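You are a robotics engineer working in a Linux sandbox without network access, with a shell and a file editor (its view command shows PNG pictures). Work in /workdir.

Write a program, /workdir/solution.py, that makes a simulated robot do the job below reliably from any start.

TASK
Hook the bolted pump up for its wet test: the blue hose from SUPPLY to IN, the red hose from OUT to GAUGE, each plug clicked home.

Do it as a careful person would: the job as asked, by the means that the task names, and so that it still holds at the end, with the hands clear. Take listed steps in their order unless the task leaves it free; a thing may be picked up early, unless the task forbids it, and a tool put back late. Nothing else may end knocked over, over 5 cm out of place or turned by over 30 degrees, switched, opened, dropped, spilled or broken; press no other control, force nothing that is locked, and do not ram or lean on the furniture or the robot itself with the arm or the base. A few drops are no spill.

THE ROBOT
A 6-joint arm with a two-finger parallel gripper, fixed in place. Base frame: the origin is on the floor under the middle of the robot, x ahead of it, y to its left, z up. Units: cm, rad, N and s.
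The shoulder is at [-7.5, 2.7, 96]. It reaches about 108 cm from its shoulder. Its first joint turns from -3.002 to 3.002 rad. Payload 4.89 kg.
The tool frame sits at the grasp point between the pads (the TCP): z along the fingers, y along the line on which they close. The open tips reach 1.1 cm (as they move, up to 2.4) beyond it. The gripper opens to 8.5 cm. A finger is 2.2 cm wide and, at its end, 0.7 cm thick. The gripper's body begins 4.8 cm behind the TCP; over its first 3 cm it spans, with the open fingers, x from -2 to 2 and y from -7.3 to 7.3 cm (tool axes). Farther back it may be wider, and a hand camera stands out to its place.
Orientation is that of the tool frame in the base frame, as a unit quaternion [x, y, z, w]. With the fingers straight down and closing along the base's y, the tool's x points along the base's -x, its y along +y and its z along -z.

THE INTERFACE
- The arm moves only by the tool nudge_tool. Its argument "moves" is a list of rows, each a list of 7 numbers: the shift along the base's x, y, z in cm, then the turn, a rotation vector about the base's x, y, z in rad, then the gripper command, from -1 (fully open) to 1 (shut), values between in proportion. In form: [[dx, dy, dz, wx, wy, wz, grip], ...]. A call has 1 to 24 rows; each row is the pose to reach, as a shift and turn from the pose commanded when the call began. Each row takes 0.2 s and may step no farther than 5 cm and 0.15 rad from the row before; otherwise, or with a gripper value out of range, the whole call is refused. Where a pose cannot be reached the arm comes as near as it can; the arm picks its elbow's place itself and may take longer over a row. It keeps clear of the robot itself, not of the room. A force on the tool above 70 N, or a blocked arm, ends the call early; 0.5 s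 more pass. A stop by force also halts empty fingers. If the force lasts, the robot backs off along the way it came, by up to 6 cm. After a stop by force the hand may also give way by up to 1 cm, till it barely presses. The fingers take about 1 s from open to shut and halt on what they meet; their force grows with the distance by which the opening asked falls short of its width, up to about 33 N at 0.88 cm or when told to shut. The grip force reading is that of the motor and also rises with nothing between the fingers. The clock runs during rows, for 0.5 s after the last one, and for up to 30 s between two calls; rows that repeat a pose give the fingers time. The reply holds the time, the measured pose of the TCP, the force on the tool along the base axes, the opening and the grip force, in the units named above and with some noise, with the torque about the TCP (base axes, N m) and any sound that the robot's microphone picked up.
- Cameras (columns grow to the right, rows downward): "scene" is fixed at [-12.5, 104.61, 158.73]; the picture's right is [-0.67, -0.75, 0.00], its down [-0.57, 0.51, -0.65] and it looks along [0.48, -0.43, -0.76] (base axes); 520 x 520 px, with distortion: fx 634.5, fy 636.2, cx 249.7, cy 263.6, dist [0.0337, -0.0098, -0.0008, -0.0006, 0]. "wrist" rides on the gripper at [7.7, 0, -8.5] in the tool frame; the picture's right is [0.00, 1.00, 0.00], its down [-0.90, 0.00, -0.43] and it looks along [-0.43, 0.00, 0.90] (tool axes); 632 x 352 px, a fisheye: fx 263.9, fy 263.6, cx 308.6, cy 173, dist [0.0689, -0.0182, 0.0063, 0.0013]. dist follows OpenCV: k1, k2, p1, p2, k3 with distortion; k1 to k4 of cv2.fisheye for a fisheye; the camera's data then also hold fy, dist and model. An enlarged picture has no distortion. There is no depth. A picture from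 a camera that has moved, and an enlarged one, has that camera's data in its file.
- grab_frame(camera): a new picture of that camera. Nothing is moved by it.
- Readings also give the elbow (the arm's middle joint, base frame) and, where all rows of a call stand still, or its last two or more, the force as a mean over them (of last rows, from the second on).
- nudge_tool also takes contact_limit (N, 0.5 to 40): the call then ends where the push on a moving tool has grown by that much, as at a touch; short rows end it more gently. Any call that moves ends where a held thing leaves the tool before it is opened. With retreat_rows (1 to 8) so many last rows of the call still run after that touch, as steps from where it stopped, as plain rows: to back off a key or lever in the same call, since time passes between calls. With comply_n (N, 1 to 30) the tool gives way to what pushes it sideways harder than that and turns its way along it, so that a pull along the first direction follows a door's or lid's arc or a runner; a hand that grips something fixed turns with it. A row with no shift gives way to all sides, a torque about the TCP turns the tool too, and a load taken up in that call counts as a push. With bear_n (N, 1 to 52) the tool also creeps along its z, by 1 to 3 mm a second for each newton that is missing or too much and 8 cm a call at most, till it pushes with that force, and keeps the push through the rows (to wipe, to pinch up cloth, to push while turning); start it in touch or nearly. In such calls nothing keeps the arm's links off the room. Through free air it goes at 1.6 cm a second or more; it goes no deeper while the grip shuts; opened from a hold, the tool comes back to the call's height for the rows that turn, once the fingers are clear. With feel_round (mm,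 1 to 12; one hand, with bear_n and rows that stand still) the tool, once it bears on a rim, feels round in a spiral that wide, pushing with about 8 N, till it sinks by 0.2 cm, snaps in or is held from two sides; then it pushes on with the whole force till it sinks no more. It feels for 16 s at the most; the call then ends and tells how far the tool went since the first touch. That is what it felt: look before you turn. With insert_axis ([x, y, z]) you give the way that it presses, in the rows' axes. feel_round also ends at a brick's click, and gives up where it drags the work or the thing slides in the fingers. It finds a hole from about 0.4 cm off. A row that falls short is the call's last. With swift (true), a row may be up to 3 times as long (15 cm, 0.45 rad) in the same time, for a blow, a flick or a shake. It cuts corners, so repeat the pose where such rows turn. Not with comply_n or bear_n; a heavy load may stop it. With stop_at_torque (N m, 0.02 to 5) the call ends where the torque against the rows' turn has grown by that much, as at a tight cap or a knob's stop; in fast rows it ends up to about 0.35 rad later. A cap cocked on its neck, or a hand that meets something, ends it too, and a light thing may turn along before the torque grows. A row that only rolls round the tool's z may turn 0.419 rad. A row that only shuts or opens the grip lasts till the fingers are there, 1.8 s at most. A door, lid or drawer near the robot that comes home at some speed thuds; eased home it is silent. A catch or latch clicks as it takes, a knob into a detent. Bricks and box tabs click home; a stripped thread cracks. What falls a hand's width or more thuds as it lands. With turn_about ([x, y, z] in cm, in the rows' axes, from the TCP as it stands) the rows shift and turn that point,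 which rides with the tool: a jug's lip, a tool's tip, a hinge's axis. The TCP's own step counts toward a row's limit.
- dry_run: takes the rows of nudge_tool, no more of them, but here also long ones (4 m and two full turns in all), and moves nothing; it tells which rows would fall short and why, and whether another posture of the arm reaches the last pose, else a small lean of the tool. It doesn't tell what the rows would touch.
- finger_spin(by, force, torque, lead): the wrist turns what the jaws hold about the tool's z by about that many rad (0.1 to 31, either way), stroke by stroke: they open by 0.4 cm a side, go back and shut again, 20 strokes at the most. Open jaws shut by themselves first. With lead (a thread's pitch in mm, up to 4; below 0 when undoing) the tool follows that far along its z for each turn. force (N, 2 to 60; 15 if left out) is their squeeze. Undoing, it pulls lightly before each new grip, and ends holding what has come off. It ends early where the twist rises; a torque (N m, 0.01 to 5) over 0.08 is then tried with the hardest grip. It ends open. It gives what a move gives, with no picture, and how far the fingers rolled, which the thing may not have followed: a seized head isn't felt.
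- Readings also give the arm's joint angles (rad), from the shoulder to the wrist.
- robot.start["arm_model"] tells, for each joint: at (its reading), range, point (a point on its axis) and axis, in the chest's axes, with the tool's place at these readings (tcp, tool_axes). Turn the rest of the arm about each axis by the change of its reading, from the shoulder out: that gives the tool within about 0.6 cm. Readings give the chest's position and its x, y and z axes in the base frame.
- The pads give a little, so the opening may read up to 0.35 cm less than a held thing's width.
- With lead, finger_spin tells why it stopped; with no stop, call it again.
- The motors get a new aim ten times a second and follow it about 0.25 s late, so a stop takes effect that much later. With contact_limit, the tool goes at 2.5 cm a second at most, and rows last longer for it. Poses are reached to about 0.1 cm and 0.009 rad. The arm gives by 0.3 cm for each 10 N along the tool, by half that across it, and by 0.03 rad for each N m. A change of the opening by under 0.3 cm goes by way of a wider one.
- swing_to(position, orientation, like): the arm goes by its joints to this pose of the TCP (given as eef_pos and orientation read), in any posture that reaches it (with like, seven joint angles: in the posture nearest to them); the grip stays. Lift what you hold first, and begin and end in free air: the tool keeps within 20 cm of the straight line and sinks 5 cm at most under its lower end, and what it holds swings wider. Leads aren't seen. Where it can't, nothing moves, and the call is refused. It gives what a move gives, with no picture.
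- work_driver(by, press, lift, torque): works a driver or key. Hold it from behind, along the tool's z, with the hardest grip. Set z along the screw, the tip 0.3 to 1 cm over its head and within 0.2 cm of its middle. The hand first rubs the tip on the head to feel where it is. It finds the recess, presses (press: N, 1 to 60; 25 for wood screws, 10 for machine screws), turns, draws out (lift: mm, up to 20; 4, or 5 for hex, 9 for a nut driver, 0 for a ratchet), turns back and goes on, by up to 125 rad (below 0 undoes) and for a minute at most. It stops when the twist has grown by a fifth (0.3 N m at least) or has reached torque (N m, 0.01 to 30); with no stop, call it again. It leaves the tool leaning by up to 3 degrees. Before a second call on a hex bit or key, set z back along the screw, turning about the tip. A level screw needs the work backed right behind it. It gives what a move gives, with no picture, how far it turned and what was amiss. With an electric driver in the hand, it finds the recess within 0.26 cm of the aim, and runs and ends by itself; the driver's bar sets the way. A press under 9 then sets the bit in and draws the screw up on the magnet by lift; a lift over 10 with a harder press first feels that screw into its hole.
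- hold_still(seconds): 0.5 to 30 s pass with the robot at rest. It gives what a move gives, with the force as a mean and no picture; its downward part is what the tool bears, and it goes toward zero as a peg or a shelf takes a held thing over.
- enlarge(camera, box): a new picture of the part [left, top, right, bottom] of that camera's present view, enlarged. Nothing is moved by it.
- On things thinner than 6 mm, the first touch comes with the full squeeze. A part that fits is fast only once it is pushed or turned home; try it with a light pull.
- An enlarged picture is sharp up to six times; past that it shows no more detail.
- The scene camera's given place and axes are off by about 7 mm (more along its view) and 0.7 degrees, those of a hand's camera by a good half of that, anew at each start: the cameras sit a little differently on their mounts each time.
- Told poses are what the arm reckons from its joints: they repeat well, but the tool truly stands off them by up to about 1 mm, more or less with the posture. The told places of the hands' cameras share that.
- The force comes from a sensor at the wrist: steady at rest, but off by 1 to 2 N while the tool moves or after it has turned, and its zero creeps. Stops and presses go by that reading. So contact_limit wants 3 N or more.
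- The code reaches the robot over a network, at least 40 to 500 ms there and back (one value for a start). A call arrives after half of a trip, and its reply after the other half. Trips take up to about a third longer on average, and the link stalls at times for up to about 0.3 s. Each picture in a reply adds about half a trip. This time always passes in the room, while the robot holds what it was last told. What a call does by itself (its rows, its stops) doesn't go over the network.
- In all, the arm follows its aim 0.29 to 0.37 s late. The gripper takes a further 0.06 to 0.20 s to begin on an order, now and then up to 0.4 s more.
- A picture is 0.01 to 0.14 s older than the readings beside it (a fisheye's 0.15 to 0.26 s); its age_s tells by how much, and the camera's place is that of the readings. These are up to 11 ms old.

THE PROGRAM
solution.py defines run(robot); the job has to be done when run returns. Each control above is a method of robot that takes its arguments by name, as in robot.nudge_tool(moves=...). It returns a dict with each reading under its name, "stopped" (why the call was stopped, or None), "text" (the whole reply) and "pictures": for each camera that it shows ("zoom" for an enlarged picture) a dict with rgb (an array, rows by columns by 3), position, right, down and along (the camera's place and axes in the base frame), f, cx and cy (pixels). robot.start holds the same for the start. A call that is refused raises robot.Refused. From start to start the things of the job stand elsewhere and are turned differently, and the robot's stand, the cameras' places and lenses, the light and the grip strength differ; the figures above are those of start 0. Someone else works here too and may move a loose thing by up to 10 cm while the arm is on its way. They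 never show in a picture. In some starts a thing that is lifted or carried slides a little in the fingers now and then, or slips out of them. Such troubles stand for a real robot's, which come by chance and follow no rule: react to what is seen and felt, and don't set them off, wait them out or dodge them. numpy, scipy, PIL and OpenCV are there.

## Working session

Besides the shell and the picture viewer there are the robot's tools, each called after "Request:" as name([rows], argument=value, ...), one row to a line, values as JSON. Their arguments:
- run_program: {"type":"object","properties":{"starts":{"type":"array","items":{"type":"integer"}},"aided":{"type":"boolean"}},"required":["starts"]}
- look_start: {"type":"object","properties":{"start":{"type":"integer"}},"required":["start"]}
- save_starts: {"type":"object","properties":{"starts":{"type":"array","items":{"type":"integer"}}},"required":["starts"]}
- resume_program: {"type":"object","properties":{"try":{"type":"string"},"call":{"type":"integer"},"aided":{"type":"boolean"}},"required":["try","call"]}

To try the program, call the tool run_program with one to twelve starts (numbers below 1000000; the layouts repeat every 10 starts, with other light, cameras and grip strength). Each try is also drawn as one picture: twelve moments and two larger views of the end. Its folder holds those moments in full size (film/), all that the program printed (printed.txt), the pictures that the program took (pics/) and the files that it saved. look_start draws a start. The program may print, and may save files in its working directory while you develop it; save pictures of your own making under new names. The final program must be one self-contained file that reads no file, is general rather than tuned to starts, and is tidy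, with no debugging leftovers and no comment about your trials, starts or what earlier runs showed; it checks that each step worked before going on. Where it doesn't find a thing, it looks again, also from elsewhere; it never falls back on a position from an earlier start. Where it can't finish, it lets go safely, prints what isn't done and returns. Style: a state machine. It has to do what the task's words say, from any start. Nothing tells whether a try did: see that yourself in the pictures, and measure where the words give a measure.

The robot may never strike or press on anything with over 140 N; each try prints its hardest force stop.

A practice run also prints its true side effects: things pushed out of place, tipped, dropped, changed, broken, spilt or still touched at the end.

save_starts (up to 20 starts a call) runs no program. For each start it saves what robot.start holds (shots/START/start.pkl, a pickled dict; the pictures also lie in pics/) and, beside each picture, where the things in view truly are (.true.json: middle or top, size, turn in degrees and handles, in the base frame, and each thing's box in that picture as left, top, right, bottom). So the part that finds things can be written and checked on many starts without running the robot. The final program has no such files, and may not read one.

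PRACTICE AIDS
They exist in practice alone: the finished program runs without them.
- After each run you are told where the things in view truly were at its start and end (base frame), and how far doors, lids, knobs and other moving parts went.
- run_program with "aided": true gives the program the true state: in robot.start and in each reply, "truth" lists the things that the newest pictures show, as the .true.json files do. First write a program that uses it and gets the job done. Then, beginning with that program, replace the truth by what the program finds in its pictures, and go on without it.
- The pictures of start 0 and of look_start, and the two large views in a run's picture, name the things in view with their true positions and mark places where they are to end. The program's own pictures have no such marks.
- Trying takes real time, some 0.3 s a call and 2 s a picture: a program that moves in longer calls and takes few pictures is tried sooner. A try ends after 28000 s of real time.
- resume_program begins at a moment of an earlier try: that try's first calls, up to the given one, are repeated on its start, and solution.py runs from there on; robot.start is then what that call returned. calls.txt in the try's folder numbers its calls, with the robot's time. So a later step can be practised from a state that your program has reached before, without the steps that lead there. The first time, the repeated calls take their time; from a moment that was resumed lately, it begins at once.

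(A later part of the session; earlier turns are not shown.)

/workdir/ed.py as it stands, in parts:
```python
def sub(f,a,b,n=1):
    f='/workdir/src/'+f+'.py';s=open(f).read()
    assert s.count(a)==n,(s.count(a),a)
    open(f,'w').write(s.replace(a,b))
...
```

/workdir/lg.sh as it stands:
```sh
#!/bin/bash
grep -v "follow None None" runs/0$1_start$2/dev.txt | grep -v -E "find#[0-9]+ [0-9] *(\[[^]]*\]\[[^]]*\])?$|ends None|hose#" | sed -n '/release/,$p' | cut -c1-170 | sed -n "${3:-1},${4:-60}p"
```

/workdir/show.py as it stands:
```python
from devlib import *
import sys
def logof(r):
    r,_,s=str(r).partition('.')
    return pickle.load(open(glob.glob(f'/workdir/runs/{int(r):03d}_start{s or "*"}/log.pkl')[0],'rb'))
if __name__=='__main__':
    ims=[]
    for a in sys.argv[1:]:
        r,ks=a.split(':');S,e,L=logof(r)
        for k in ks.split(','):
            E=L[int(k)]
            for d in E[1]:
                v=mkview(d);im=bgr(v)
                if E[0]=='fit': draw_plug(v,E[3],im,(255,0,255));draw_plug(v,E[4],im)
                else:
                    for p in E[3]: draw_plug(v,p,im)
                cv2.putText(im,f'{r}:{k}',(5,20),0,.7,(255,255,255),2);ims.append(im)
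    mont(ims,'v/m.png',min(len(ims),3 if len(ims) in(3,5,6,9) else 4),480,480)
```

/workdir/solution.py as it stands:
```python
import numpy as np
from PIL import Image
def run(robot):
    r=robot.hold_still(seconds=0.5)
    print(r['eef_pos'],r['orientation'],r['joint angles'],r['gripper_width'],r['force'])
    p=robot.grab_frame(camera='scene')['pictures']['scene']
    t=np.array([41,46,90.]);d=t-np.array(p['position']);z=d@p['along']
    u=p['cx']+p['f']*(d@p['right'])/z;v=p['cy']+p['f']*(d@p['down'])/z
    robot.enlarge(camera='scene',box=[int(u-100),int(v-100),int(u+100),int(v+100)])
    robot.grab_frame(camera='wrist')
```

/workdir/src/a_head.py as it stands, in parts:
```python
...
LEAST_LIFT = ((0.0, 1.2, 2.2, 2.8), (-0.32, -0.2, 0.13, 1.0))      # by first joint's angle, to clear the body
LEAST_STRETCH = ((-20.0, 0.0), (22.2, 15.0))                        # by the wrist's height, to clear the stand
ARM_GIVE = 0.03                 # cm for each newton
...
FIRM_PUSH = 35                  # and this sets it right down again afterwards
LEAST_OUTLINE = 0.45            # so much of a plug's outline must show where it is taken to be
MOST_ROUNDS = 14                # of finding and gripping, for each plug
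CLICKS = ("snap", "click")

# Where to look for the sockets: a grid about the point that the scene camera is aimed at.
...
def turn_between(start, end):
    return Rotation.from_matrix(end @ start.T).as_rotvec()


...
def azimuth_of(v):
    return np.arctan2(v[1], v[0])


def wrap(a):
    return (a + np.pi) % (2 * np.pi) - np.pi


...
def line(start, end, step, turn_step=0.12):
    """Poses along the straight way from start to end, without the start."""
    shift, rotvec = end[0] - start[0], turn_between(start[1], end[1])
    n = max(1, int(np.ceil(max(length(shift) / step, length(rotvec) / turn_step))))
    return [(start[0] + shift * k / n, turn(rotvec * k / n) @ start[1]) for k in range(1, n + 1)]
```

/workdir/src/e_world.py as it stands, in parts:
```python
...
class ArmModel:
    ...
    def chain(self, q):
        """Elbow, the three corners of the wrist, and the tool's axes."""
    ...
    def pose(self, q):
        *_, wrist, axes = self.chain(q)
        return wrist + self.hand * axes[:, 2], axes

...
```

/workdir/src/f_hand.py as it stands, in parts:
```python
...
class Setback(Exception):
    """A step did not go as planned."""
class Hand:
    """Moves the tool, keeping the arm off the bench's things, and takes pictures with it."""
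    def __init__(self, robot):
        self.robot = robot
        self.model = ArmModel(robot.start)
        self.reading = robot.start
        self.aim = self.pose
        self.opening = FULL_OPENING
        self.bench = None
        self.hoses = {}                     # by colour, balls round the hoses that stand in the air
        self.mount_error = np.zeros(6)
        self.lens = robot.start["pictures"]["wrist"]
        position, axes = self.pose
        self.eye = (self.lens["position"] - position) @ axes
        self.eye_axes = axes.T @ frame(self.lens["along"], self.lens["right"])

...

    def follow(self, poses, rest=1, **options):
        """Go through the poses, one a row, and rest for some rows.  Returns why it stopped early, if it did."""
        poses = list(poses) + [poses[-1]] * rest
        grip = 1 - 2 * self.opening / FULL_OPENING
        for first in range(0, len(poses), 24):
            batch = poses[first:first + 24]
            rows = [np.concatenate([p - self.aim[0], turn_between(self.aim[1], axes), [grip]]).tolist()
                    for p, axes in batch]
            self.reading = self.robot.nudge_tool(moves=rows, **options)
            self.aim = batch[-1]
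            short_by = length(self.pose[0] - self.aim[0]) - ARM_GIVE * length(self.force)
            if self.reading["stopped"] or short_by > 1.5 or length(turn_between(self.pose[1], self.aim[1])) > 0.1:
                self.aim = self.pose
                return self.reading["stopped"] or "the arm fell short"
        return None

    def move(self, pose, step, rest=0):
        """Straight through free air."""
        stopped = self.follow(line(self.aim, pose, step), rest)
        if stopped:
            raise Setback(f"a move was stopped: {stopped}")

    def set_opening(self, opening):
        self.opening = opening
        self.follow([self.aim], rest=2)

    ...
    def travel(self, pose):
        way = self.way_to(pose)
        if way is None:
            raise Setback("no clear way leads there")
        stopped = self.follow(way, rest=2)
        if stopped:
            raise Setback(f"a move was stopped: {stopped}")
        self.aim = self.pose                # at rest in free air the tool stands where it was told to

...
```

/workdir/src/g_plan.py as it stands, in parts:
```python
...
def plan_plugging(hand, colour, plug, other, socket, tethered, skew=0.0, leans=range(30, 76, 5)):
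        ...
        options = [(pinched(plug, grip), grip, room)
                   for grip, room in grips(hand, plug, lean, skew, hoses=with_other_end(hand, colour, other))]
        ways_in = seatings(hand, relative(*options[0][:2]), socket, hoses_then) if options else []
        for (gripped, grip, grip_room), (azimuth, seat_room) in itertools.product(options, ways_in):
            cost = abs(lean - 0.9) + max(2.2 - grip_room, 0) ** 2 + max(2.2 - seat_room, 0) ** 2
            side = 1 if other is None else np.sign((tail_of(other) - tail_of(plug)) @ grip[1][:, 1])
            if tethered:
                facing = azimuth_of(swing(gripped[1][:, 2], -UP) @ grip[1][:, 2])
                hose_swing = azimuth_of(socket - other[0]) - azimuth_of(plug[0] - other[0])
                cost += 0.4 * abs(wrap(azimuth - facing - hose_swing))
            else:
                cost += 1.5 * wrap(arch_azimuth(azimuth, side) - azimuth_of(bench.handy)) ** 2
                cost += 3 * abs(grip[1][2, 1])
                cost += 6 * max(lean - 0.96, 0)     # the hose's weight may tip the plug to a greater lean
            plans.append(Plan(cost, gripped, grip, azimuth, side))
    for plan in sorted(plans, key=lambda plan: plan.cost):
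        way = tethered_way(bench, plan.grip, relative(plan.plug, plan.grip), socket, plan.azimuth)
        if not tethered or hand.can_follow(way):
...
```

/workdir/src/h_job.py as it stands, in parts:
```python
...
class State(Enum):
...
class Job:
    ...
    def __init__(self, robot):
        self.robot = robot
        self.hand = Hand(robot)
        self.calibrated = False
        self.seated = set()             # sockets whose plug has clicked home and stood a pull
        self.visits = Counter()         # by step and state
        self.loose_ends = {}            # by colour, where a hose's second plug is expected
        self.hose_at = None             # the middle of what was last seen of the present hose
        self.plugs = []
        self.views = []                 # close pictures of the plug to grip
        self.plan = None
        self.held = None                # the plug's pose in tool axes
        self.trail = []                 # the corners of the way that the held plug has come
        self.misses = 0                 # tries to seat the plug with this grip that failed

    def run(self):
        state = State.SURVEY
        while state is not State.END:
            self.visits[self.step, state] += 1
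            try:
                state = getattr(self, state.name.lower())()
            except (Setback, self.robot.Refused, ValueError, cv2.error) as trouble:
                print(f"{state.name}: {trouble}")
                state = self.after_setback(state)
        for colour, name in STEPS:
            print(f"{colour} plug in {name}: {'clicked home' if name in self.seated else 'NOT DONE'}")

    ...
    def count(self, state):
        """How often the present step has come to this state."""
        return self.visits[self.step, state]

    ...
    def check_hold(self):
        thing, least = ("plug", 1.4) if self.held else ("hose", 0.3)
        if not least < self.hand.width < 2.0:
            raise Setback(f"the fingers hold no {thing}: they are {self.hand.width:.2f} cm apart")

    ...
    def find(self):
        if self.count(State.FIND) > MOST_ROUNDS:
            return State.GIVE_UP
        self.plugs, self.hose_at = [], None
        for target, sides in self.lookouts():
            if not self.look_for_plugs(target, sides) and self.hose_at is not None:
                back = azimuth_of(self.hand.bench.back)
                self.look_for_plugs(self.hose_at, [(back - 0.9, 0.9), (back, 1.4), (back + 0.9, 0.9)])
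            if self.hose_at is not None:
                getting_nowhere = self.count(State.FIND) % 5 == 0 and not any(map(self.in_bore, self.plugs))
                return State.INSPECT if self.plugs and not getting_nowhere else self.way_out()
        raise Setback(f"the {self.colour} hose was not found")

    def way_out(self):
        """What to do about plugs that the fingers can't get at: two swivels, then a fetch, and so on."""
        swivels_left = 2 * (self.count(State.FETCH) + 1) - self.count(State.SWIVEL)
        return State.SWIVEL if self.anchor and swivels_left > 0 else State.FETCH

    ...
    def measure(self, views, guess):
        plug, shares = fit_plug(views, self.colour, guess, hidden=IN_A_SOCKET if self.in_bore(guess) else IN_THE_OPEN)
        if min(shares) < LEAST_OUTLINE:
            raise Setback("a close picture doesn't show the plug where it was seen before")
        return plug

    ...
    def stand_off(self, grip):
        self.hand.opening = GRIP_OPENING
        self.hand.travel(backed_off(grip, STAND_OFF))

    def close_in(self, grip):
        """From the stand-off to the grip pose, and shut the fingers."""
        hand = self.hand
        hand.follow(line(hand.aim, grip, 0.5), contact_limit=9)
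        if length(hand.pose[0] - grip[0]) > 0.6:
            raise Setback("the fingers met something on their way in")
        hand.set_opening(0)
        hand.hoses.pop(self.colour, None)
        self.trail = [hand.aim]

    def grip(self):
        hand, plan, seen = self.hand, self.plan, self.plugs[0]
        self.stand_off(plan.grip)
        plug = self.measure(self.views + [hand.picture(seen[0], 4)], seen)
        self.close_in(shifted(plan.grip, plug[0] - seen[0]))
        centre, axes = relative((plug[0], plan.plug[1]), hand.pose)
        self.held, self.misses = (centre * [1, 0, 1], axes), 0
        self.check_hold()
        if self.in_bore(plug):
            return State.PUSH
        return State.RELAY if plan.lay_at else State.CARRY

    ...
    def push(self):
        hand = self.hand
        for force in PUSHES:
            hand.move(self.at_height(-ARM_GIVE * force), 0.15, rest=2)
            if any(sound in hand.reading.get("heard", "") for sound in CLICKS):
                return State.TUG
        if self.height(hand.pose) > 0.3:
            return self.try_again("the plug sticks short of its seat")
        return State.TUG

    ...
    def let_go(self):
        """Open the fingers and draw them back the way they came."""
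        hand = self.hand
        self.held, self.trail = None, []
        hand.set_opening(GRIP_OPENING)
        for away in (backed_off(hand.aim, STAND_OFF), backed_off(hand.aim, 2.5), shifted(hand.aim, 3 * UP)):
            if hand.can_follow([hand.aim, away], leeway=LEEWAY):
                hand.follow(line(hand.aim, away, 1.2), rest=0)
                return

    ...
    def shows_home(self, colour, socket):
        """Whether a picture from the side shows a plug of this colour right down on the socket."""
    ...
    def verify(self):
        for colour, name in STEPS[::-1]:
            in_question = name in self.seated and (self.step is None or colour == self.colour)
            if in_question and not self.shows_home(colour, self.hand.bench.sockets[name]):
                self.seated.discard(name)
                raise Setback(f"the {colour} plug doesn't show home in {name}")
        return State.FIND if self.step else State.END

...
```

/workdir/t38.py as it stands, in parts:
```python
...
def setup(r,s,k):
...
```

```bash
cd /workdir && cat src/d_plugs.py
```

```text
# ---------------------------------------------------------------- finding the plugs
# A plug's pose has its origin in the middle of the hexagon, z toward the nose and x toward a corner.

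# Rounds of fitting a plug to edges: how far to look for each edge, and whether only for the coloured outline.
OUTLINE_STAGES = ((0.4, True), (0.2, True))
EDGE_STAGES = ((0.12, False), (0.06, False), (0.04, False))

# The stretch of a plug that shows no true edges: a socket hides the nose, and the pads shade the hexagon's sides.
IN_THE_OPEN, IN_A_SOCKET, IN_THE_FINGERS = (0, 0), (HEX_HALF - 0.1, np.inf), (0.1 - HEX_HALF, HEX_HALF - 0.1)


def tint(rgb, colour):
    """How purely each pixel has a hose's colour: 0 for grey, wood and brass, 1 for the hose."""
    red, green, blue = np.moveaxis(rgb, -1, 0)
    if colour == "blue":
        share = (blue - np.maximum(red, green)) / (blue + 12) / 0.42
    else:
        share = (red - green - 1.2 * np.abs(green - blue)) / (red + 12) / 0.52
    return np.clip(2 * share - 0.6, 0, 1)


def plug_spots(views, tints, bench):
    """Places that look as thick as a plug's hexagon, in its colour, from two sides or more."""
    thickness = [cv2.distanceTransform((t > 0.5).astype(np.uint8), cv2.DIST_L2, 5) for t in tints]
    spots = []
    for view, own in zip(views, thickness):
        for pixel in peaks(blur(own, 1.5), 3.0, 9)[:60]:
            ray = view.rays(pixel)
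            distance = 0.87 * view.f / max(sample(own, pixel[None])[0], 1) / (ray @ view.axes[:, 2])
            points = view.position + ray * np.arange(0.7 * distance, 1.4 * distance, 0.2)[:, None]
            radii = np.array([sample(t, v.project(points)) * v.depth(points) / v.f for v, t in zip(views, thickness)])
            thick = (radii > 0.6) & (radii < 1.35)
            possible = bench.is_open(points) & (points[:, 2] < bench.top + 15)
            score = np.where(possible & (thick.sum(0) >= 2), np.minimum(radii, 0.9).sum(0), 0)
            if score.max() > 0:
                spots.append((score.max(), points[score >= score.max() - 0.02].mean(0)))
    distinct = []
    for _, point in sorted(spots, key=lambda s: -s[0]):
        if all(length(point - other) > 1.5 for other in distinct):
            distinct.append(point)
    return distinct[:8]


class Patch:
    """The hose's colour in one picture, sampled on a small plane across the line of sight."""

    def __init__(self, view, tinted, centre):
        self.centre, self.eye = centre, view.position
        self.axes = frame(centre - view.position, view.axes[:, 0])
        grid = np.stack(np.meshgrid(*[np.arange(-4.2, 4.21, 0.2)] * 2), axis=-1).reshape(-1, 2)
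        pixels = view.project(centre + grid @ self.axes[:, :2].T)
        keep = (length(grid) < 4.2) & view.contains(pixels)
        self.grid = grid[keep]
        self.seen = sample(blur(tinted, 0.07 * view.f / length(centre - self.eye)), pixels)[keep]
        self.weight = np.where(length(self.grid) < 2.4, 1.0, 0.5)

    def drawn(self, centre, axis):
        """The colour that a plug and the first piece of its hose would show here."""
        offset, axis = (centre - self.centre) @ self.axes, axis @ self.axes
        flat = self.grid * (1 + offset[2] / length(self.centre - self.eye)) - offset[:2]
        way = unit(axis[:2] + 1e-9)
        along, across = flat @ way, flat @ [-way[1], way[0]]
        parts = [(-7.0, FERRULE_END, HOSE_RADIUS, 1), (FERRULE_END, -HEX_HALF, FERRULE_RADIUS, 0),
                 (-HEX_HALF, HEX_HALF, 0.95 * HEX_RADIUS, 1), (HEX_HALF, NOSE_END, NOSE_RADIUS, 0)]
        image = np.zeros(len(flat))
        for start, end, radius, coloured in parts if axis[2] < 0 else parts[::-1]:
            bulge = abs(axis[2]) * np.sqrt(np.maximum(radius ** 2 - across ** 2, 0))
            ends = np.minimum(along - start * length(axis[:2]), end * length(axis[:2]) - along) + bulge
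            cover = np.clip(0.5 + np.minimum(ends, radius - np.abs(across)) / 0.3, 0, 1)
            image += cover * (coloured - image)
        return image

    def misfit(self, centre, axis):
        return self.weight * (self.drawn(centre, axis) - self.seen)

    def overlap(self, centre, axis):
        """How well a plug explains the colour (0 to 1); colour apart from it may be the other plug's."""
        drawn = self.drawn(centre, axis)
        apart = KDTree(self.grid[drawn > 0.5]).query(self.grid)[0] > 0.7
        weight = self.weight * np.where(apart, 0.3, 1.0)
        return weight @ np.minimum(drawn, self.seen) / max(weight @ np.maximum(drawn, self.seen), 20)


def rough_plug(views, tints, spot):
    """The plug pose near the spot that best explains the colour in the pictures, and how well (0 to 1)."""
    patches = [Patch(view, tinted, spot) for view, tinted in zip(views, tints)]
    patches = [patch for patch in patches if patch.seen[length(patch.grid) < 0.8].sum() > 25]
    if len(patches) < 2:
        return None, 0.0

    def misfit(x):
        return np.concatenate([patch.misfit(x[:3], unit(x[3:])) for patch in patches] + [[length(x[3:]) - 1]])

    directions = [heading(2.39996 * k, np.arcsin((2 * k + 1) / 150 - 1)) for k in range(150)]
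    guesses = [np.concatenate([spot + along * way, way]) for way in directions for along in (-0.8, 0, 0.8)]
    guesses.sort(key=lambda x: np.sum(misfit(x) ** 2))
    best = guesses[0]
    starts = [best, best * [1, 1, 1, -1, -1, -1], next(x for x in guesses if abs(x[3:] @ best[3:]) < 0.85)]
    x = min((least_squares(misfit, start, max_nfev=25) for start in starts), key=lambda fit: fit.cost).x
    centre, axis = x[:3], unit(x[3:])
    return (centre, frame(axis, np.roll(axis, 1) * [1, -1, 2])), sorted(p.overlap(centre, axis) for p in patches)[-2]


def find_plugs(views, colour, bench):
    """Rough poses of the plugs of this colour that two pictures or more show, best first."""
    tints = [tint(blur(view.rgb, 0.8), colour) for view in views]
    fits = [rough_plug(views, tints, spot) for spot in plug_spots(views, tints, bench)]
    plugs = []
    for plug, overlap in sorted(fits, key=lambda f: -f[1]):
        if overlap > 0.65 and all(length(plug[0] - other[0]) > 1.5 for other in plugs):
            plugs.append((np.maximum(plug[0], [-np.inf, -np.inf, bench.top + HEX_FLAT]), plug[1]))
    return plugs


def hose_points(views, colour, bench, around):
    """The points of a grid round this place that have the hose's colour in all pictures, three at least.

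    A point may be hidden in one picture, if in two others it accounts for colour that nothing else does.
    """
    if len(views) < 3:
        return np.zeros((0, 3))
    across, heights = np.arange(-26, 26, 0.4), np.arange(HOSE_RADIUS, 28, 0.4)
    grid = np.stack(np.meshgrid(around[0] + across, around[1] + across, bench.top + heights), axis=-1)
    coloured = np.array([sample(tint(blur(view.rgb, 0.8), colour), view.project(grid)) > 0.5 for view in views])
    likely = coloured.sum(0) >= max(3, len(views) - 1)
    points, coloured = grid[likely], coloured[:, likely]
    sure = coloured.all(0)
    alone = [KDTree(pixels[sure]).query(pixels)[0] > 6 for pixels in (view.project(points) for view in views)]
    return points[(sure | (np.sum(coloured & alone, axis=0) >= 2)) & bench.is_open(points)]


def strands(points):
    """Poses, with z along the hose, of short stretches where the hose runs alone."""
    found = []
    for point in points:
        near = points[length(points - point) < 2.0]
        if len(near) > 15 and all(length(near.mean(0) - other[0]) > 1.5 for other in found):
            spread, axes = np.linalg.eigh(np.cov(near.T))
            if spread[2] > 1.0 ** 2 and spread[1] < 0.45 ** 2:
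                found.append((near.mean(0), frame(axes[:, 2], axes[:, 0])))
    return found


def thick_part(points):
    """The middle of those points where the hose is as thick as a plug; None if it is thin all over."""
    thick = [point for point in points if np.sum(length(points - point) < 1.25) > 62]
    return np.median(thick, axis=0) if thick else None


def inside_plug(points, shrink=0.015):
    radius, z = length(points[..., :2]) + shrink, points[..., 2]
    flats = np.max(points @ circle(12)[1::2].T, axis=-1) + shrink
    return ((flats < HEX_FLAT) & (np.abs(z) < HEX_HALF - shrink)
            | (radius < NOSE_RADIUS) & (z > 0) & (z < NOSE_END - shrink)
            | (radius < FERRULE_RADIUS) & (z < 0) & (z > FERRULE_END + shrink)
            | (radius < HOSE_RADIUS) & (z < 0))


def plug_edges(eye, hidden=IN_THE_OPEN):
    """Points on the edges of a plug that show from the eye (plug axes).

    Returns the points, the edges' directions there, and which of them lie on the hexagon's outline.
    """
    corners, faces = HEX_RADIUS * circle(6), circle(12)[1::2]
    shown = faces @ eye > HEX_FLAT
    edges = []
    for k in range(6):
        if shown[k] or shown[k - 1]:
            edges += [(corners[k] + z * UP, UP, shown[k] != shown[k - 1]) for z in np.linspace(-1.1, 1.1, 12)]
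        for end in (-1, 1):
            end_shown = end * eye[2] > HEX_HALF
            if shown[k] or end_shown:
                side = corners[(k + 1) % 6] - corners[k]
                edges += [(0.95 * (corners[k] + t * side) + end * HEX_HALF * UP, side, shown[k] != end_shown)
                          for t in np.linspace(0.2, 0.8, 5)]
    for radius, end in ((NOSE_RADIUS, NOSE_END), (FERRULE_RADIUS, FERRULE_END)):
        way = np.sign(end)
        for side in (-1, 1):
            flank = radius * heading(azimuth_of(eye) + side * np.arccos(min(radius / length(eye[:2]), 1)))
            edges += [(flank + z * UP, UP, False) for z in np.linspace(way * (HEX_HALF + 0.15), end - way * 0.2, 8)]
    arcs = ((FERRULE_RADIUS - 0.02, FERRULE_END, 0), (NOSE_RADIUS, NOSE_END - NOSE_CHAMFER, 0),
            (NOSE_RADIUS - NOSE_CHAMFER, NOSE_END, np.pi * (eye[2] > NOSE_END)))
    for radius, z, side in arcs:
        for round_by in np.linspace(-0.8, 0.8, 7) + azimuth_of(eye) + side:
            edges.append((radius * heading(round_by) + z * UP, heading(round_by + np.pi / 2), False))
    points, ways, outline = map(np.array, zip(*edges))
    sights = points[:, None] + unit(eye - points)[:, None] * np.arange(0.15, 4, 0.1)[:, None]
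    clear = ~inside_plug(sights).any(1) & ((points[:, 2] <= hidden[0]) | (points[:, 2] >= hidden[1]))
    return points[clear], ways[clear], outline[clear]


def match_edges(view, image, colour, plug, reach, outline_only, hidden):
    """Pair points of the plug's edges with the picture's edges within reach.

    Returns the points (plug axes), the pixels, the edges' normals, and the share of the outline that was found.
    """
    points, ways, outline = plug_edges((view.position - plug[0]) @ plug[1], hidden)
    pixels = view.project(plug[0] + points @ plug[1].T)
    tangents = unit(view.project(plug[0] + (points + 0.05 * ways) @ plug[1].T) - pixels)
    normals = tangents[:, ::-1] * [1, -1]
    normals *= np.where(np.sum(normals * (pixels - view.project(plug[0])), axis=1) < 0, -1, 1)[:, None]
    per_cm = view.f / max(view.depth(plug[0]), 3.0)
    offsets = np.arange(-np.ceil(reach * per_cm) - 1, np.ceil(reach * per_cm) + 1.1, 0.25)
    places = pixels[:, None] + normals[:, None] * offsets[:, None]
    slope = length(sample(image, places + normals[:, None]) - sample(image, places - normals[:, None]))
    aside = normals[:, None] * max(3.5, 0.04 * per_cm)
    leaves_colour = tint(sample(image, places - aside), colour) - tint(sample(image, places + aside), colour) > 0.35
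    slope *= (leaves_colour | ~outline[:, None]) & view.contains(places, 5)
    best = slope.argmax(1)
    found = (slope.max(1) > 2.5) & (best > 0) & (best < len(offsets) - 1) & (outline | (not outline_only))
    share = np.sum(found & outline) / max(outline.sum(), 1)
    return points[found], places[np.arange(len(best)), best][found], normals[found] / per_cm, share


def refine_plug(views, colour, starts, stages, belief=None, hidden=IN_THE_OPEN):
    """Draw each starting pose onto the pictures' edges and keep the best.

    Returns it with the share of its outline found in each picture.  belief(pose) gives further errors to keep small.
    """
    images = [blur(view.rgb, 1.0) for view in views]

    def match(plug, reach, outline_only):
        return [match_edges(view, image, colour, plug, reach, outline_only, hidden)
                for view, image in zip(views, images)]

    def improve(plug, reach, outline_only):
        matches = match(plug, reach, outline_only)

        def moved(x):
            return plug[0] + x[:3], turn(x[3:]) @ plug[1]

        def misfit(x):
            centre, axes = moved(x)
            errors = [np.sum((view.project(centre + points @ axes.T) - pixels) * normals, axis=1)
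                      for view, (points, pixels, normals, _) in zip(views, matches)]
            scaled = np.concatenate(errors) / (reach / 5)
            robust = np.sign(scaled) * np.sqrt(np.log1p(scaled ** 2))
            roll = x[3:] @ plug[1][:, 2] / (0.02 if outline_only else 0.5)
            return np.concatenate([robust, x / 0.5, [roll], belief((centre, axes)) if belief else []])

        fit = least_squares(misfit, np.zeros(6), max_nfev=12)
        count = sum(len(points) for points, *_ in matches)
        return moved(fit.x), np.sum(np.exp(-fit.fun[:count] ** 2)) - 0.5 * np.sum(fit.fun[count:] ** 2)

    results = []
    for plug in starts:
        for stage in stages:
            plug, merit = improve(plug, *stage)
        results.append((merit, plug))
    plug = max(results, key=lambda result: result[0])[1]
    return plug, [share for *_, share in match(plug, 0.15, True)]


def fit_plug(views, colour, guess, **options):
    """A plug's exact pose from a rough one, however it is rolled, with the shares of its outline found."""
    starts = [(guess[0], guess[1] @ turn(roll * UP)) for roll in np.arange(6) * np.pi / 18]
    return refine_plug(views, colour, starts, OUTLINE_STAGES + EDGE_STAGES, **options)


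def colour_steps(view, tinted, centres, axes):
    """For a plug at each of these places, how clearly the colour changes at the ends of hexagon and ferrule."""
    points, _, outline = plug_edges((view.position - centres.mean(0)) @ axes, IN_THE_FINGERS)

    def step(group, coloured_side):
        offsets = coloured_side * np.array([0.05, -0.05, 0.3, -0.3])
        places = centres[:, None, None] + (points[group][:, None] + np.outer(offsets, UP)) @ axes.T
        return sample(tinted, view.project(places)).mean(1) @ [2, -2, 1, -1] if group.any() else 0

    z = points[:, 2]
    front = np.maximum(step(outline & (z > 0), -1), step(~outline & (z == HEX_HALF), -1))   # its face may be too dark
    return front + step(outline & (z < 0), 1) + step(z == FERRULE_END, -1)


def fit_held_plug(view, colour, tool, expected, width, in_doubt=False):
    """The pose of a plug between the pads, however far it has slid or tipped, and the share of its outline found.

    One picture tells distance and tilt only roughly, so the expected pose counts too while the picture agrees with it.
    """
    across_pads = tool[1][:, 1]
    centre = expected[0] - across_pads * ((expected[0] - tool[0]) @ across_pads)
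    sight = frame(across_pads, centre - view.position)
    square = frame(np.cross(across_pads, np.cross(expected[1][:, 2], across_pads)), across_pads)
    off_corners = np.arccos(np.clip((width + PAD_GIVE) / (2 * HEX_RADIUS), np.sqrt(0.75), 1))
    unmoved = [(centre, square @ turn(roll * UP)) for roll in (-off_corners, off_corners)]

    def fit(starts, firmness):
        def belief(plug):
            slid, tipped = plug[0] - centre, plug[1][:, 2] - square[:, 2]
            return [slid @ across_pads / 0.05, tipped @ across_pads / 0.005,
                    firmness * slid @ sight[:, 0], *1.5 * firmness * tipped]
        plug, shares = refine_plug([view], colour, starts, EDGE_STAGES[:1] + EDGE_STAGES, belief, IN_THE_FINGERS)
        return plug, shares[0]

    tinted = tint(blur(view.rgb, 1.5), colour)
    shifts = itertools.product(np.arange(-1.6, 1.7, 0.2), np.arange(-2.0, 2.01, 0.05), (-0.1, 0, 0.1))
    centres = centre + np.array(list(shifts)) @ sight.T
    guesses = []
    for tip, (_, rolled) in itertools.product(np.arange(-0.8, 0.81, 0.08), unmoved):
        axes = turn(tip * across_pads) @ rolled
        scores = colour_steps(view, tinted, centres, axes)
        guesses.append((scores.max(), (centres[scores.argmax()], axes)))
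    guesses.sort(key=lambda guess: -guess[0])
    plug, share = fit(unmoved, 40)
    agrees = colour_steps(view, tinted, plug[0][None], plug[1])[0] > 0.6 * guesses[0][0]
    tipped = angle(guesses[0][1][1][:, 2], square[:, 2]) > 0.28
    if agrees and length(plug[0] - centre) < 0.25 and not tipped and not in_doubt:
        return plug, share
    return fit([plug for _, plug in guesses[:4]], 3)
```

```bash
cd /workdir && ./lg.sh 67 1011 1 50; ./lg.sh 67 71 1 60
```

```text
[128.4] release ('blue', 'SUPPLY')
[132.0] find ('blue', 'IN')
    find#6 3 [41.09 37.22 86.12][-0.05 -0.01 -1.  ] [44.59 44.16 76.75][-0.09 -0.35 -0.93]
[141.9] inspect ('blue', 'IN')
    fit#7 [44.59 44.25 76.68] [-0.07 -0.34 -0.94] d [ 0.    0.09 -0.08] shares [0.96 0.83]
    plan cost 2.41 lean 55 tool [ 0.8  -0.32 -0.51] az 35 -1.0 None cpu 11.9
[156.2] grip ('blue', 'IN')
    fit#8 [44.66 44.26 76.61] [-0.09 -0.34 -0.93] d [ 0.06  0.01 -0.07] shares [0.96 0.83 0.87]
GRIP: the fingers hold no plug: they are 2.04 cm apart
[171.3] recover ('blue', 'IN')
[177.4] verify ('blue', 'IN')
    fit#9 [41.17 37.34 86.07] [-0.03 -0.01 -1.  ] d [ 0.15  0.07 -0.02] shares [0.97]
[181.2] find ('blue', 'IN')
    find#10 2 [41.12 37.23 86.13][-0.02 -0.01 -1.  ] [44.55 44.28 76.74][ 0.08 -0.34 -0.94]
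[186.6] inspect ('blue', 'IN')
    fit#11 [44.37 44.32 76.68] [ 0.02 -0.36 -0.93] d [-0.18  0.04 -0.06] shares [0.88 0.6 ]
    plan cost 2.02 lean 50 tool [ 0.81 -0.29 -0.5 ] az 20 -1.0 None cpu 11.4
[199.5] grip ('blue', 'IN')
    fit#12 [44.38 44.3  76.66] [ 0.02 -0.37 -0.93] d [ 0.02 -0.01 -0.02] shares [0.85 0.64 0.66]
GRIP: the fingers hold no plug: they are 2.04 cm apart
[213.6] recover ('blue', 'IN')
[219.3] verify ('blue', 'IN')
    fit#13 [41.21 37.33 86.05] [-0.04 -0.01 -1.  ] d [ 0.18  0.06 -0.04] shares [0.97]
[223.1] find ('blue', 'IN')
    find#14 2 [41.03 37.2  86.18][-0.06 -0.02 -1.  ] [44.55 44.22 76.72][ 0.08 -0.36 -0.93]
[228.8] inspect ('blue', 'IN')
    fit#15 [44.52 44.29 76.59] [ 0.02 -0.37 -0.93] d [-0.02  0.07 -0.13] shares [0.85 0.57]
    plan cost 2.05 lean 50 tool [ 0.82 -0.29 -0.5 ] az 20 -1.0 None cpu 11.6
[242.6] grip ('blue', 'IN')
    fit#16 [44.54 44.29 76.57] [ 0.02 -0.37 -0.93] d [ 0.01  0.   -0.02] shares [0.85 0.57 0.7 ]
GRIP: the fingers hold no plug: they are 2.00 cm apart
[256.9] recover ('blue', 'IN')
[262.8] verify ('blue', 'IN')
    fit#17 [41.08 37.31 86.06] [ 0. -0. -1.] d [ 0.05  0.04 -0.03] shares [0.97]
[266.1] find ('blue', 'IN')
    find#18 2 [41.06 37.24 86.14][-0.03 -0.02 -1.  ] [44.58 44.26 76.7 ][ 0.09 -0.36 -0.93]
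[271.5] inspect ('blue', 'IN')
    fit#19 [44.43 44.33 76.63] [ 0.04 -0.37 -0.93] d [-0.15  0.06 -0.07] shares [0.85 0.57]
    plan cost 3.00 lean 45 tool [ 0.78 -0.31 -0.54] az -10 -1.0 None cpu 13.6
[285.7] grip ('blue', 'IN')
    fit#20 [44.44 44.32 76.62] [ 0.03 -0.37 -0.93] d [ 0.01 -0.   -0.01] shares [0.85 0.57 0.57]
GRIP: the fingers hold no plug: they are 2.08 cm apart
[301.6] recover ('blue', 'IN')
[307.3] verify ('blue', 'IN')
    fit#21 [41.21 37.32 86.04] [-0.03 -0.02 -1.  ] d [ 0.18  0.06 -0.04] shares [0.97]
[310.9] find ('blue', 'IN')
    find#22 2 [41.13 37.23 86.12][ 0.   -0.02 -1.  ] [44.55 44.29 76.67][ 0.07 -0.35 -0.93]
[316.2] swivel ('blue', 'IN')
[338.6] find ('blue', 'IN')
    find#26 5 [41.03 37.23 86.13][ 0.   -0.01 -1.  ] [39.52 43.8  76.62][ 0.46 -0.16 -0.87]
[130.8] release ('blue', 'SUPPLY')
[134.8] find ('blue', 'IN')
    find#6 3 [45.08 42.52 77.12][-0.01 -0.44 -0.9 ] [41.06 37.25 86.06][-0.03 -0.03 -1.  ]
[145.2] inspect ('blue', 'IN')
[145.2] swivel ('blue', 'IN')
[175.3] find ('blue', 'IN')
    find#8 3 [40.9  37.26 86.09][-0.04 -0.04 -1.  ] [39.56 42.38 77.03][ 0.49 -0.15 -0.86]
[186.5] inspect ('blue', 'IN')
[186.5] swivel ('blue', 'IN')
[186.5] fetch ('blue', 'IN')
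    fetch plan (array([35.47, 43.22, 82.03]), array([ 0.87, -0.05, -0.49])) [[35.0, 43.0, 92.0], [32.0, 44.0, 92.0], [32.0, 44.0, 84.0], [32.0, 44.0, 82.0]] cpu 0.5
[256.4] verify ('blue', 'IN')
    fit#10 [41.07 37.36 86.11] [ 0.02  0.01 -1.  ] d [0.03 0.04 0.03] shares [0.97]
[291.4] find ('blue', 'IN')
    find#12 3 [40.98 37.24 86.08][ 0.01 -0.04 -1.  ] [36.54 43.14 76.65][ 0.37 -0.12 -0.92]
[304.1] inspect ('blue', 'IN')
    fit#13 [36.56 43.25 76.62] [ 0.39 -0.07 -0.92] d [ 0.02  0.11 -0.03] shares [1.   0.96]
    plan cost 0.80 lean 45 tool [ 0.63  0.57 -0.53] az -10 -1.0 None cpu 8.2
[323.0] grip ('blue', 'IN')
    fit#14 [36.54 43.27 76.63] [ 0.39 -0.08 -0.92] d [-0.02  0.02  0.02] shares [1.   0.96 0.98]
    follow the arm fell short None F [-0.3  0.1 -0.6] w 4.23 
    TEXT time_s: 332.5 | eef_pos: [31.46, 39.62, 81.15] | orientation: [-0.585, 0.653, -0.001, 0.482] | force: [-0.3, 0.1, -0.6] | ft_torque: [0.04, -0.1, -0.03] | grippe
    goal [35.26 42.19 77.74] [ 0.68  0.98  2.47  4.46  1.53 -0.76] now [ 0.7   0.91  2.61  4.52  1.54 -0.75] rows 12
GRIP: the fingers met something on their way in
[332.5] recover ('blue', 'IN')
[335.4] verify ('blue', 'IN')
    fit#15 [41.23 37.37 86.  ] [-0.03 -0.02 -1.  ] d [ 0.18  0.06 -0.08] shares [0.97]
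[339.9] find ('blue', 'IN')
    find#16 2 [40.98 37.24 86.08][-0.03 -0.05 -1.  ] [36.5  43.14 76.75][ 0.39 -0.11 -0.91]
[347.8] inspect ('blue', 'IN')
    fit#17 [36.58 43.26 76.59] [ 0.39 -0.07 -0.92] d [ 0.07  0.12 -0.15] shares [1.   0.96]
    plan cost 0.78 lean 45 tool [ 0.63  0.56 -0.53] az -10 -1.0 None cpu 7.4
[363.6] grip ('blue', 'IN')
    fit#18 [36.57 43.27 76.59] [ 0.39 -0.08 -0.92] d [-0.01  0.01  0.  ] shares [1.   0.96 0.98]
    follow the arm fell short None F [ 0.3 -0.1  0.3] w 4.23 
    TEXT time_s: 373.0 | eef_pos: [31.46, 39.45, 81.2] | orientation: [-0.582, 0.653, 0.002, 0.484] | force: [0.3, -0.1, 0.3] | ft_torque: [0.0, 0.06, 0.04] | gripper_wid
    goal [35.3  42.19 77.71] [ 0.68  0.98  2.47  4.46  1.53 -0.75] now [ 0.69  0.92  2.61  4.54  1.54 -0.75] rows 12
GRIP: the fingers met something on their way in
[373.0] recover ('blue', 'IN')
[376.0] verify ('blue', 'IN')
    fit#19 [41.24 37.37 85.98] [-0.03 -0.02 -1.  ] d [ 0.2   0.05 -0.09] shares [0.97]
[380.4] find ('blue', 'IN')
    find#20 2 [41.09 37.31 86.06][ 0.01 -0.04 -1.  ] [36.49 43.18 76.79][ 0.38 -0.1  -0.92]
[391.3] swivel ('blue', 'IN')
[391.3] fetch ('blue', 'IN')
    fetch plan (array([33.61, 42.78, 82.49]), array([ 0.77,  0.47, -0.43])) [[34.0, 43.0, 93.0], [33.0, 43.0, 93.0], [33.0, 43.0, 84.0], [33.0, 43.0, 82.0]] cpu 0.5
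[438.4] verify ('blue', 'IN')
    fit#22 [41.25 37.36 86.  ] [-0.02 -0.02 -1.  ] d [ 0.2   0.05 -0.08] shares [0.97]
[441.7] find ('blue', 'IN')
    find#23 2 [41.   37.25 86.09][-0.01 -0.03 -1.  ] [36.69 43.14 76.67][ 0.4  -0.09 -0.91]
[448.0] inspect ('blue', 'IN')
    fit#24 [36.65 43.24 76.59] [ 0.4  -0.06 -0.91] d [-0.04  0.1  -0.08] shares [0.98 0.96]
    plan cost 1.55 lean 40 tool [ 0.63  0.51 -0.58] az -30 -1.0 None cpu 8.3
[464.8] grip ('blue', 'IN')
    fit#25 [36.65 43.26 76.57] [ 0.4  -0.06 -0.91] d [-0.01  0.02 -0.02] shares [0.98 0.96 0.95]
    held [0.05 0.   2.03] [ 0.65 -0.    0.76] w 1.56
[478.2] carry ('blue', 'IN')
[485.7] align ('blue', 'IN')
    held#26 [-0.45  0.04  2.4 ] lean 41.5 share 1.00 w 1.56
    held#27 [-0.47  0.06  2.38] lean 40.2 share 1.00 w 1.56
```

```bash
cd /workdir && cat probe2.py; grep -n "TEXT" -A0 runs/067_start71/dev.txt | cut -c1-700; python - <<'E'
from t38 import *
h,S,L=setup(67,71,12);m=h.model
print(m.base,m.upper,m.fore,m.fore_offset,m.offset,m.link,m.hand)
for q in ([0.7,0.91,2.61,4.52,1.54,-0.75],[0.68,0.98,2.47,4.46,1.53,-0.76]):
    print([np.round(x-m.base,1) for x in m.chain(np.array(q))[:4]], m.upper*np.sin(q[1])+m.fore*np.sin(q[1]+q[2]))
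E
```

```text
import re
def run(robot):
    h=Hand(robot)
    for elbow in (2.74,2.6,2.45):
      for q4 in (4.5,3.3):
        out=[]
        for pan in (0,0.35,0.7,1.05,1.4):
            lifts=np.linspace(0.3,1.4,23)
            Q=[np.array([pan,l,elbow,q4,1.57,0]) for l in lifts]
            P=[h.model.pose(q) for q in Q]
            rows=[np.concatenate([p-h.aim[0],turn_between(h.aim[1],a),[-1]]).tolist() for p,a in P]
            r=robot.dry_run(moves=rows);m=re.search(r'row (\d+): ([^;]*)',r['text'])
            if m:
                c=h.model.chain(Q[int(m[1])-1])[1]-h.model.base
                out.append('%.2f: l%.2f r%.1f z%.0f %s'%(pan,lifts[int(m[1])-1],length(c[:2]),c[2],m[2][-5:]))
            else: out.append('%.2f: -'%pan)
        print(elbow,q4,*out,sep=' | ')
59:    TEXT time_s: 332.5 | eef_pos: [31.46, 39.62, 81.15] | orientation: [-0.585, 0.653, -0.001, 0.482] | force: [-0.3, 0.1, -0.6] | ft_torque: [0.04, -0.1, -0.03] | gripper_width: 4.23 | gripper_force: 0.0 | joint angles: [0.696, 0.908, 0.0, 2.609, 4.522, 1.543, -0.75] | elbow: [31.3, 22.0, 122.1] | out of reach, approached as far as the arm can: row 1 (row 1: the arm would meet the robot's body; short by 0.3 cm and 0.0 rad) 
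--
73:    TEXT time_s: 373.0 | eef_pos: [31.46, 39.45, 81.2] | orientation: [-0.582, 0.653, 0.002, 0.484] | force: [0.3, -0.1, 0.3] | ft_torque: [0.0, 0.06, 0.04] | gripper_width: 4.23 | gripper_force: 0.0 | joint angles: [0.689, 0.915, 0.0, 2.613, 4.538, 1.536, -0.747] | elbow: [31.51, 22.0, 121.91] | out of reach, approached as far as the arm can: row 1 (row 1: the arm would meet the robot's body; short by 0.4 cm and 0.0 rad) | j 
[ 6.01 -0.01 95.99] 42.49492792260535 39.20776801991075 0.6953600000000003 13.395244 9.993012000000002 24.198168000000003
[array([25.2, 22.1, 26.1]), array([ 14.1,  12.8, -10.4]), array([  6. ,  22.5, -10.4]), array([10.1, 26. , -1.9])] 19.0649491130865
[array([27. , 22.7, 23.7]), array([ 17.8,  15.2, -13.7]), array([  9.8,  25.1, -13.7]), array([13.9, 28.5, -5.2])] 23.390740684284673
```

```bash
cd /workdir && cat > probe3.py <<'E'


import re
def run(robot):
    h=Hand(robot);m=h.model
    for lk in (-1.0,-0.3):
      for high in (-20,-15,-10,-5,0,5):
        out=[]
        for pan in (0.2,0.45,0.7,0.95,1.2):
            fars=np.linspace(27,16,23);Q=[]
            for far in fars:
                bend=(far**2+high**2-m.upper**2-m.fore**2)/(2*m.upper*m.fore);el=np.arccos(bend)
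                lift=np.arctan2(far,high)-np.arctan2(m.fore*np.sin(el),m.upper+m.fore*bend)
                Q.append(np.array([pan,lift,el,lift+el-lk,1.54,-0.75]))
            P=[m.pose(q) for q in Q]
            rows=[np.concatenate([p-h.aim[0],turn_between(h.aim[1],a),[-1]]).tolist() for p,a in P]
            r=robot.dry_run(moves=rows);k=re.search(r'row (\d+): ([^;]*)',r['text'])
            out.append('%.2f: %.1f e%.2f %s'%(pan,fars[int(k[1])-1],Q[int(k[1])-1][2],k[2][-5:]) if k else '%.2f: -'%pan)
        print(lk,high,*out,sep=' | ')
E
cat src/*.py probe3.py > solution.py
```

```text
(no output)
```

Request:
run_program(starts=[71], aided=true)

```text
start 71: the program ran to its end; ended at 14 s after 60 calls; force stops 0; side effects: none; picture: runs/070_start71/film.png
truly, at the start (base frame, cm): blue test hose middle [34.0, 33.1, 74.5]; blue hose plug middle [27.3, 40.8, 74.8], turned 48.0 degrees; blue hose plug middle [33.8, 45.5, 74.8], turned 50.0 degrees; red test hose middle [22.1, 74.0, 74.5]; red hose plug middle [22.8, 62.5, 74.8], turned 34.0 degrees; red hose plug middle [30.1, 65.7, 74.8], turned 34.0 degrees
truly, at the end (base frame, cm): blue test hose middle [34.0, 33.1, 74.5]; blue hose plug middle [27.3, 40.8, 74.8], turned 48.0 degrees; blue hose plug middle [33.8, 45.5, 74.8], turned 50.0 degrees; red test hose middle [22.1, 74.0, 74.5]; red hose plug middle [22.8, 62.5, 74.8], turned 34.0 degrees; red hose plug middle [30.1, 65.7, 74.8], turned 34.0 degrees
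-1.0 | -20 | 0.20: 17.0 e2.49 lder) | 0.45: 18.5 e2.47  body | 0.70: 21.5 e2.41  body | 0.95: 22.0 e2.40  body | 1.20: 20.0 e2.44  body
-1.0 | -15 | 0.20: 17.0 e2.58  body | 0.45: 18.5 e2.56  body | 0.70: 21.5 e2.49  body | 0.95: 22.0 e2.48  body | 1.20: 20.0 e2.52  body
-1.0 | -10 | 0.20: - | 0.45: - | 0.70: 18.0 e2.64  body | 0.95: 19.0 e2.62  body | 1.20: 17.0 e2.66  body
-1.0 | -5 | 0.20: - | 0.45: - | 0.70: - | 0.95: - | 1.20: -
-1.0 | 0 | 0.20: - | 0.45: - | 0.70: - | 0.95: - | 1.20: -
-1.0 | 5 | 0.20: 27.0 e2.46  body | 0.45: - | 0.70: - | 0.95: - | 1.20: -
-0.3 | -20 | 0.20: 18.0 e2.48  body | 0.45: 18.5 e2.47  body | 0.70: 21.5 e2.41  body | 0.95: 22.0 e2.40  body | 1.20: 20.0 e2.44  body
-0.3 | -15 | 0.20: 17.5 e2.58  body | 0.45: 18.5 e2.56  body | 0.70: 21.5 e2.49  body | 0.95: 22.0 e2.48  body | 1.20: 20.0 e2.52  body
-0.3 | -10 | 0.20: - | 0.45: - | 0.70: 18.0 e2.64  body | 0.95: 19.0 e2.62  body | 1.20: 17.0 e2.66  body
-0.3 | -5 | 0.20: - | 0.45: - | 0.70: - | 0.95: - | 1.20: -
-0.3 | 0 | 0.20: - | 0.45: - | 0.70: - | 0.95: - | 1.20: -
-0.3 | 5 | 0.20: - | 0.45: - | 0.70: - | 0.95: - | 1.20: -
```

```bash
cd /workdir && rm -rf src_backup_b && cp -r src src_backup_b && cat ed.py && python - <<'E'
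from ed import *
sub('a_head','LEAST_STRETCH = ((-20.0, 0.0), (22.2, 15.0))                        #','LEAST_STRETCH = ((-13.0, -5.0), (23.0, 15.5))                       #')
sub('a_head','LEAST_OUTLINE = 0.45 ','MOST_TWIST = 1.8                # a hand that turns farther with a second plug winds the hose round itself\nLEAST_OUTLINE = 0.45 ')
sub('g_plan','''                hose_swing = azimuth_of(socket - other[0]) - azimuth_of(plug[0] - other[0])
''','''                if abs(wrap(azimuth - facing)) > MOST_TWIST:
                    continue
                hose_swing = azimuth_of(socket - other[0]) - azimuth_of(plug[0] - other[0])
''')
sub('f_hand','''        self.mount_error = np.zeros(6)
''','''        self.may_be_hooked = False          # on a hose that it has just let go
        self.heard_a_pop = False            # as of a plug that is pulled out
        self.mount_error = np.zeros(6)
''')
sub('f_hand','''    def follow(self, poses, rest=1, **options):''','''    def heard(self, *sounds):
        return any(sound in self.reading.get("heard", "") for sound in sounds)

    def follow(self, poses, rest=1, **options):''')
sub('f_hand','''            self.aim = batch[-1]
''','''            self.aim = batch[-1]
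            self.heard_a_pop |= self.heard("pop")
''')
sub('f_hand','''    def move(self, pose, step, rest=0):
        """Straight through free air."""
        stopped = self.follow(line(self.aim, pose, step), rest)
        if stopped:
            raise Setback(f"a move was stopped: {stopped}")
''','''    def follow_to_the_end(self, poses, rest, **options):
        stopped = self.follow(poses, rest, **options)
        if stopped:
            raise Setback(f"a move was stopped: {stopped}")

    def move(self, pose, step, rest=0):
        """Straight through free air."""
        self.follow_to_the_end(line(self.aim, pose, step), rest)
''')
sub('f_hand','''        stopped = self.follow(way, rest=2)
        if stopped:
            raise Setback(f"a move was stopped: {stopped}")
''','''        if self.may_be_hooked:
            self.follow_to_the_end(way[:5], rest=0, contact_limit=20)
            way, self.may_be_hooked = way[5:] or way[-1:], False
        self.follow_to_the_end(way, rest=2)
''')
sub('a_head','CLICKS = ("snap", "click")\n','')
sub('h_job','''            if any(sound in hand.reading.get("heard", "") for sound in CLICKS):''','''            if hand.heard("snap", "click"):''')
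sub('h_job','''        self.held, self.trail = None, []
        hand.set_opening(GRIP_OPENING)
''','''        self.held, self.trail, hand.may_be_hooked = None, [], True
        hand.set_opening(GRIP_OPENING)
''')
sub('h_job','hand.follow(line(hand.aim, away, 1.2), rest=0)','hand.follow(line(hand.aim, away, 0.5), rest=0, contact_limit=20)')
sub('h_job','''        while state is not State.END:
''','''        while state is not State.END:
            if self.hand.heard_a_pop and state in (State.FIND, State.INSPECT):
                state = State.VERIFY
''')
sub('h_job','''        for colour, name in STEPS[::-1]:
            in_question = name in self.seated and (self.step is None or colour == self.colour)
            if in_question and not self.shows_home(colour, self.hand.bench.sockets[name]):
''','''        hand = self.hand
        all_in_doubt, hand.heard_a_pop = hand.heard_a_pop or self.step is None, False
        for colour, name in STEPS[::-1]:
            in_doubt = name in self.seated and (all_in_doubt or colour == self.colour)
            if in_doubt and not self.shows_home(colour, hand.bench.sockets[name]):
''')
sub('h_job','''        self.misses = 0                 # tries''','''        self.fumbles = 0                # grips in a row that took no hold
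        self.misses = 0                 # tries''')
sub('h_job','''                getting_nowhere = self.count(State.FIND) % 5 == 0 and not any(map(self.in_bore, self.plugs))
                return State.INSPECT if self.plugs and not getting_nowhere else self.way_out()
        raise Setback(f"the {self.colour} hose was not found")
''','''                return State.INSPECT if self.plugs and not self.getting_nowhere() else self.way_out()
        raise Setback(f"the {self.colour} hose was not found")

    def getting_nowhere(self):
        tried_enough = self.count(State.FIND) % 5 == 0 or self.anchor and self.fumbles >= 2
        return tried_enough and not any(map(self.in_bore, self.plugs))
''')
sub('h_job','''        swivels_left = 2 *''','''        self.fumbles = 0
        swivels_left = 2 *''')
sub('h_job','''        self.stand_off(plan.grip)
        plug = self.measure(''','''        self.fumbles += 1
        self.stand_off(plan.grip)
        plug = self.measure(''')
sub('h_job','''        self.held, self.misses = (centre * [1, 0, 1], axes), 0
        self.check_hold()
''','''        self.held = centre * [1, 0, 1], axes
        self.check_hold()
        self.fumbles = self.misses = 0
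''')
E
awk 'length>120' src/*.py; cat src/*.py dev.py > solution.py; python -c "import solution"; python -m pyflakes solution.py 2>&1 | head
```

```text
def sub(f,a,b,n=1):
    f='/workdir/src/'+f+'.py';s=open(f).read()
    assert s.count(a)==n,(s.count(a),a)
    open(f,'w').write(s.replace(a,b))
def between(f,a,b,new):
    f='/workdir/src/'+f+'.py';s=open(f).read()
    assert s.count(a)==1,(s.count(a),a)
    i=s.index(a);j=s.index(b,i)
    open(f,'w').write(s[:i]+new+s[j:])
python3.13: No module named pyflakes
```

```bash
cd /workdir && python - <<'E'
from ed import *
sub('f_hand','sound in self.reading.get("heard", "") for','sound in (self.reading.get("heard") or "") for')
E
cat src/*.py dev.py > solution.py
```

```text
(no output)
```

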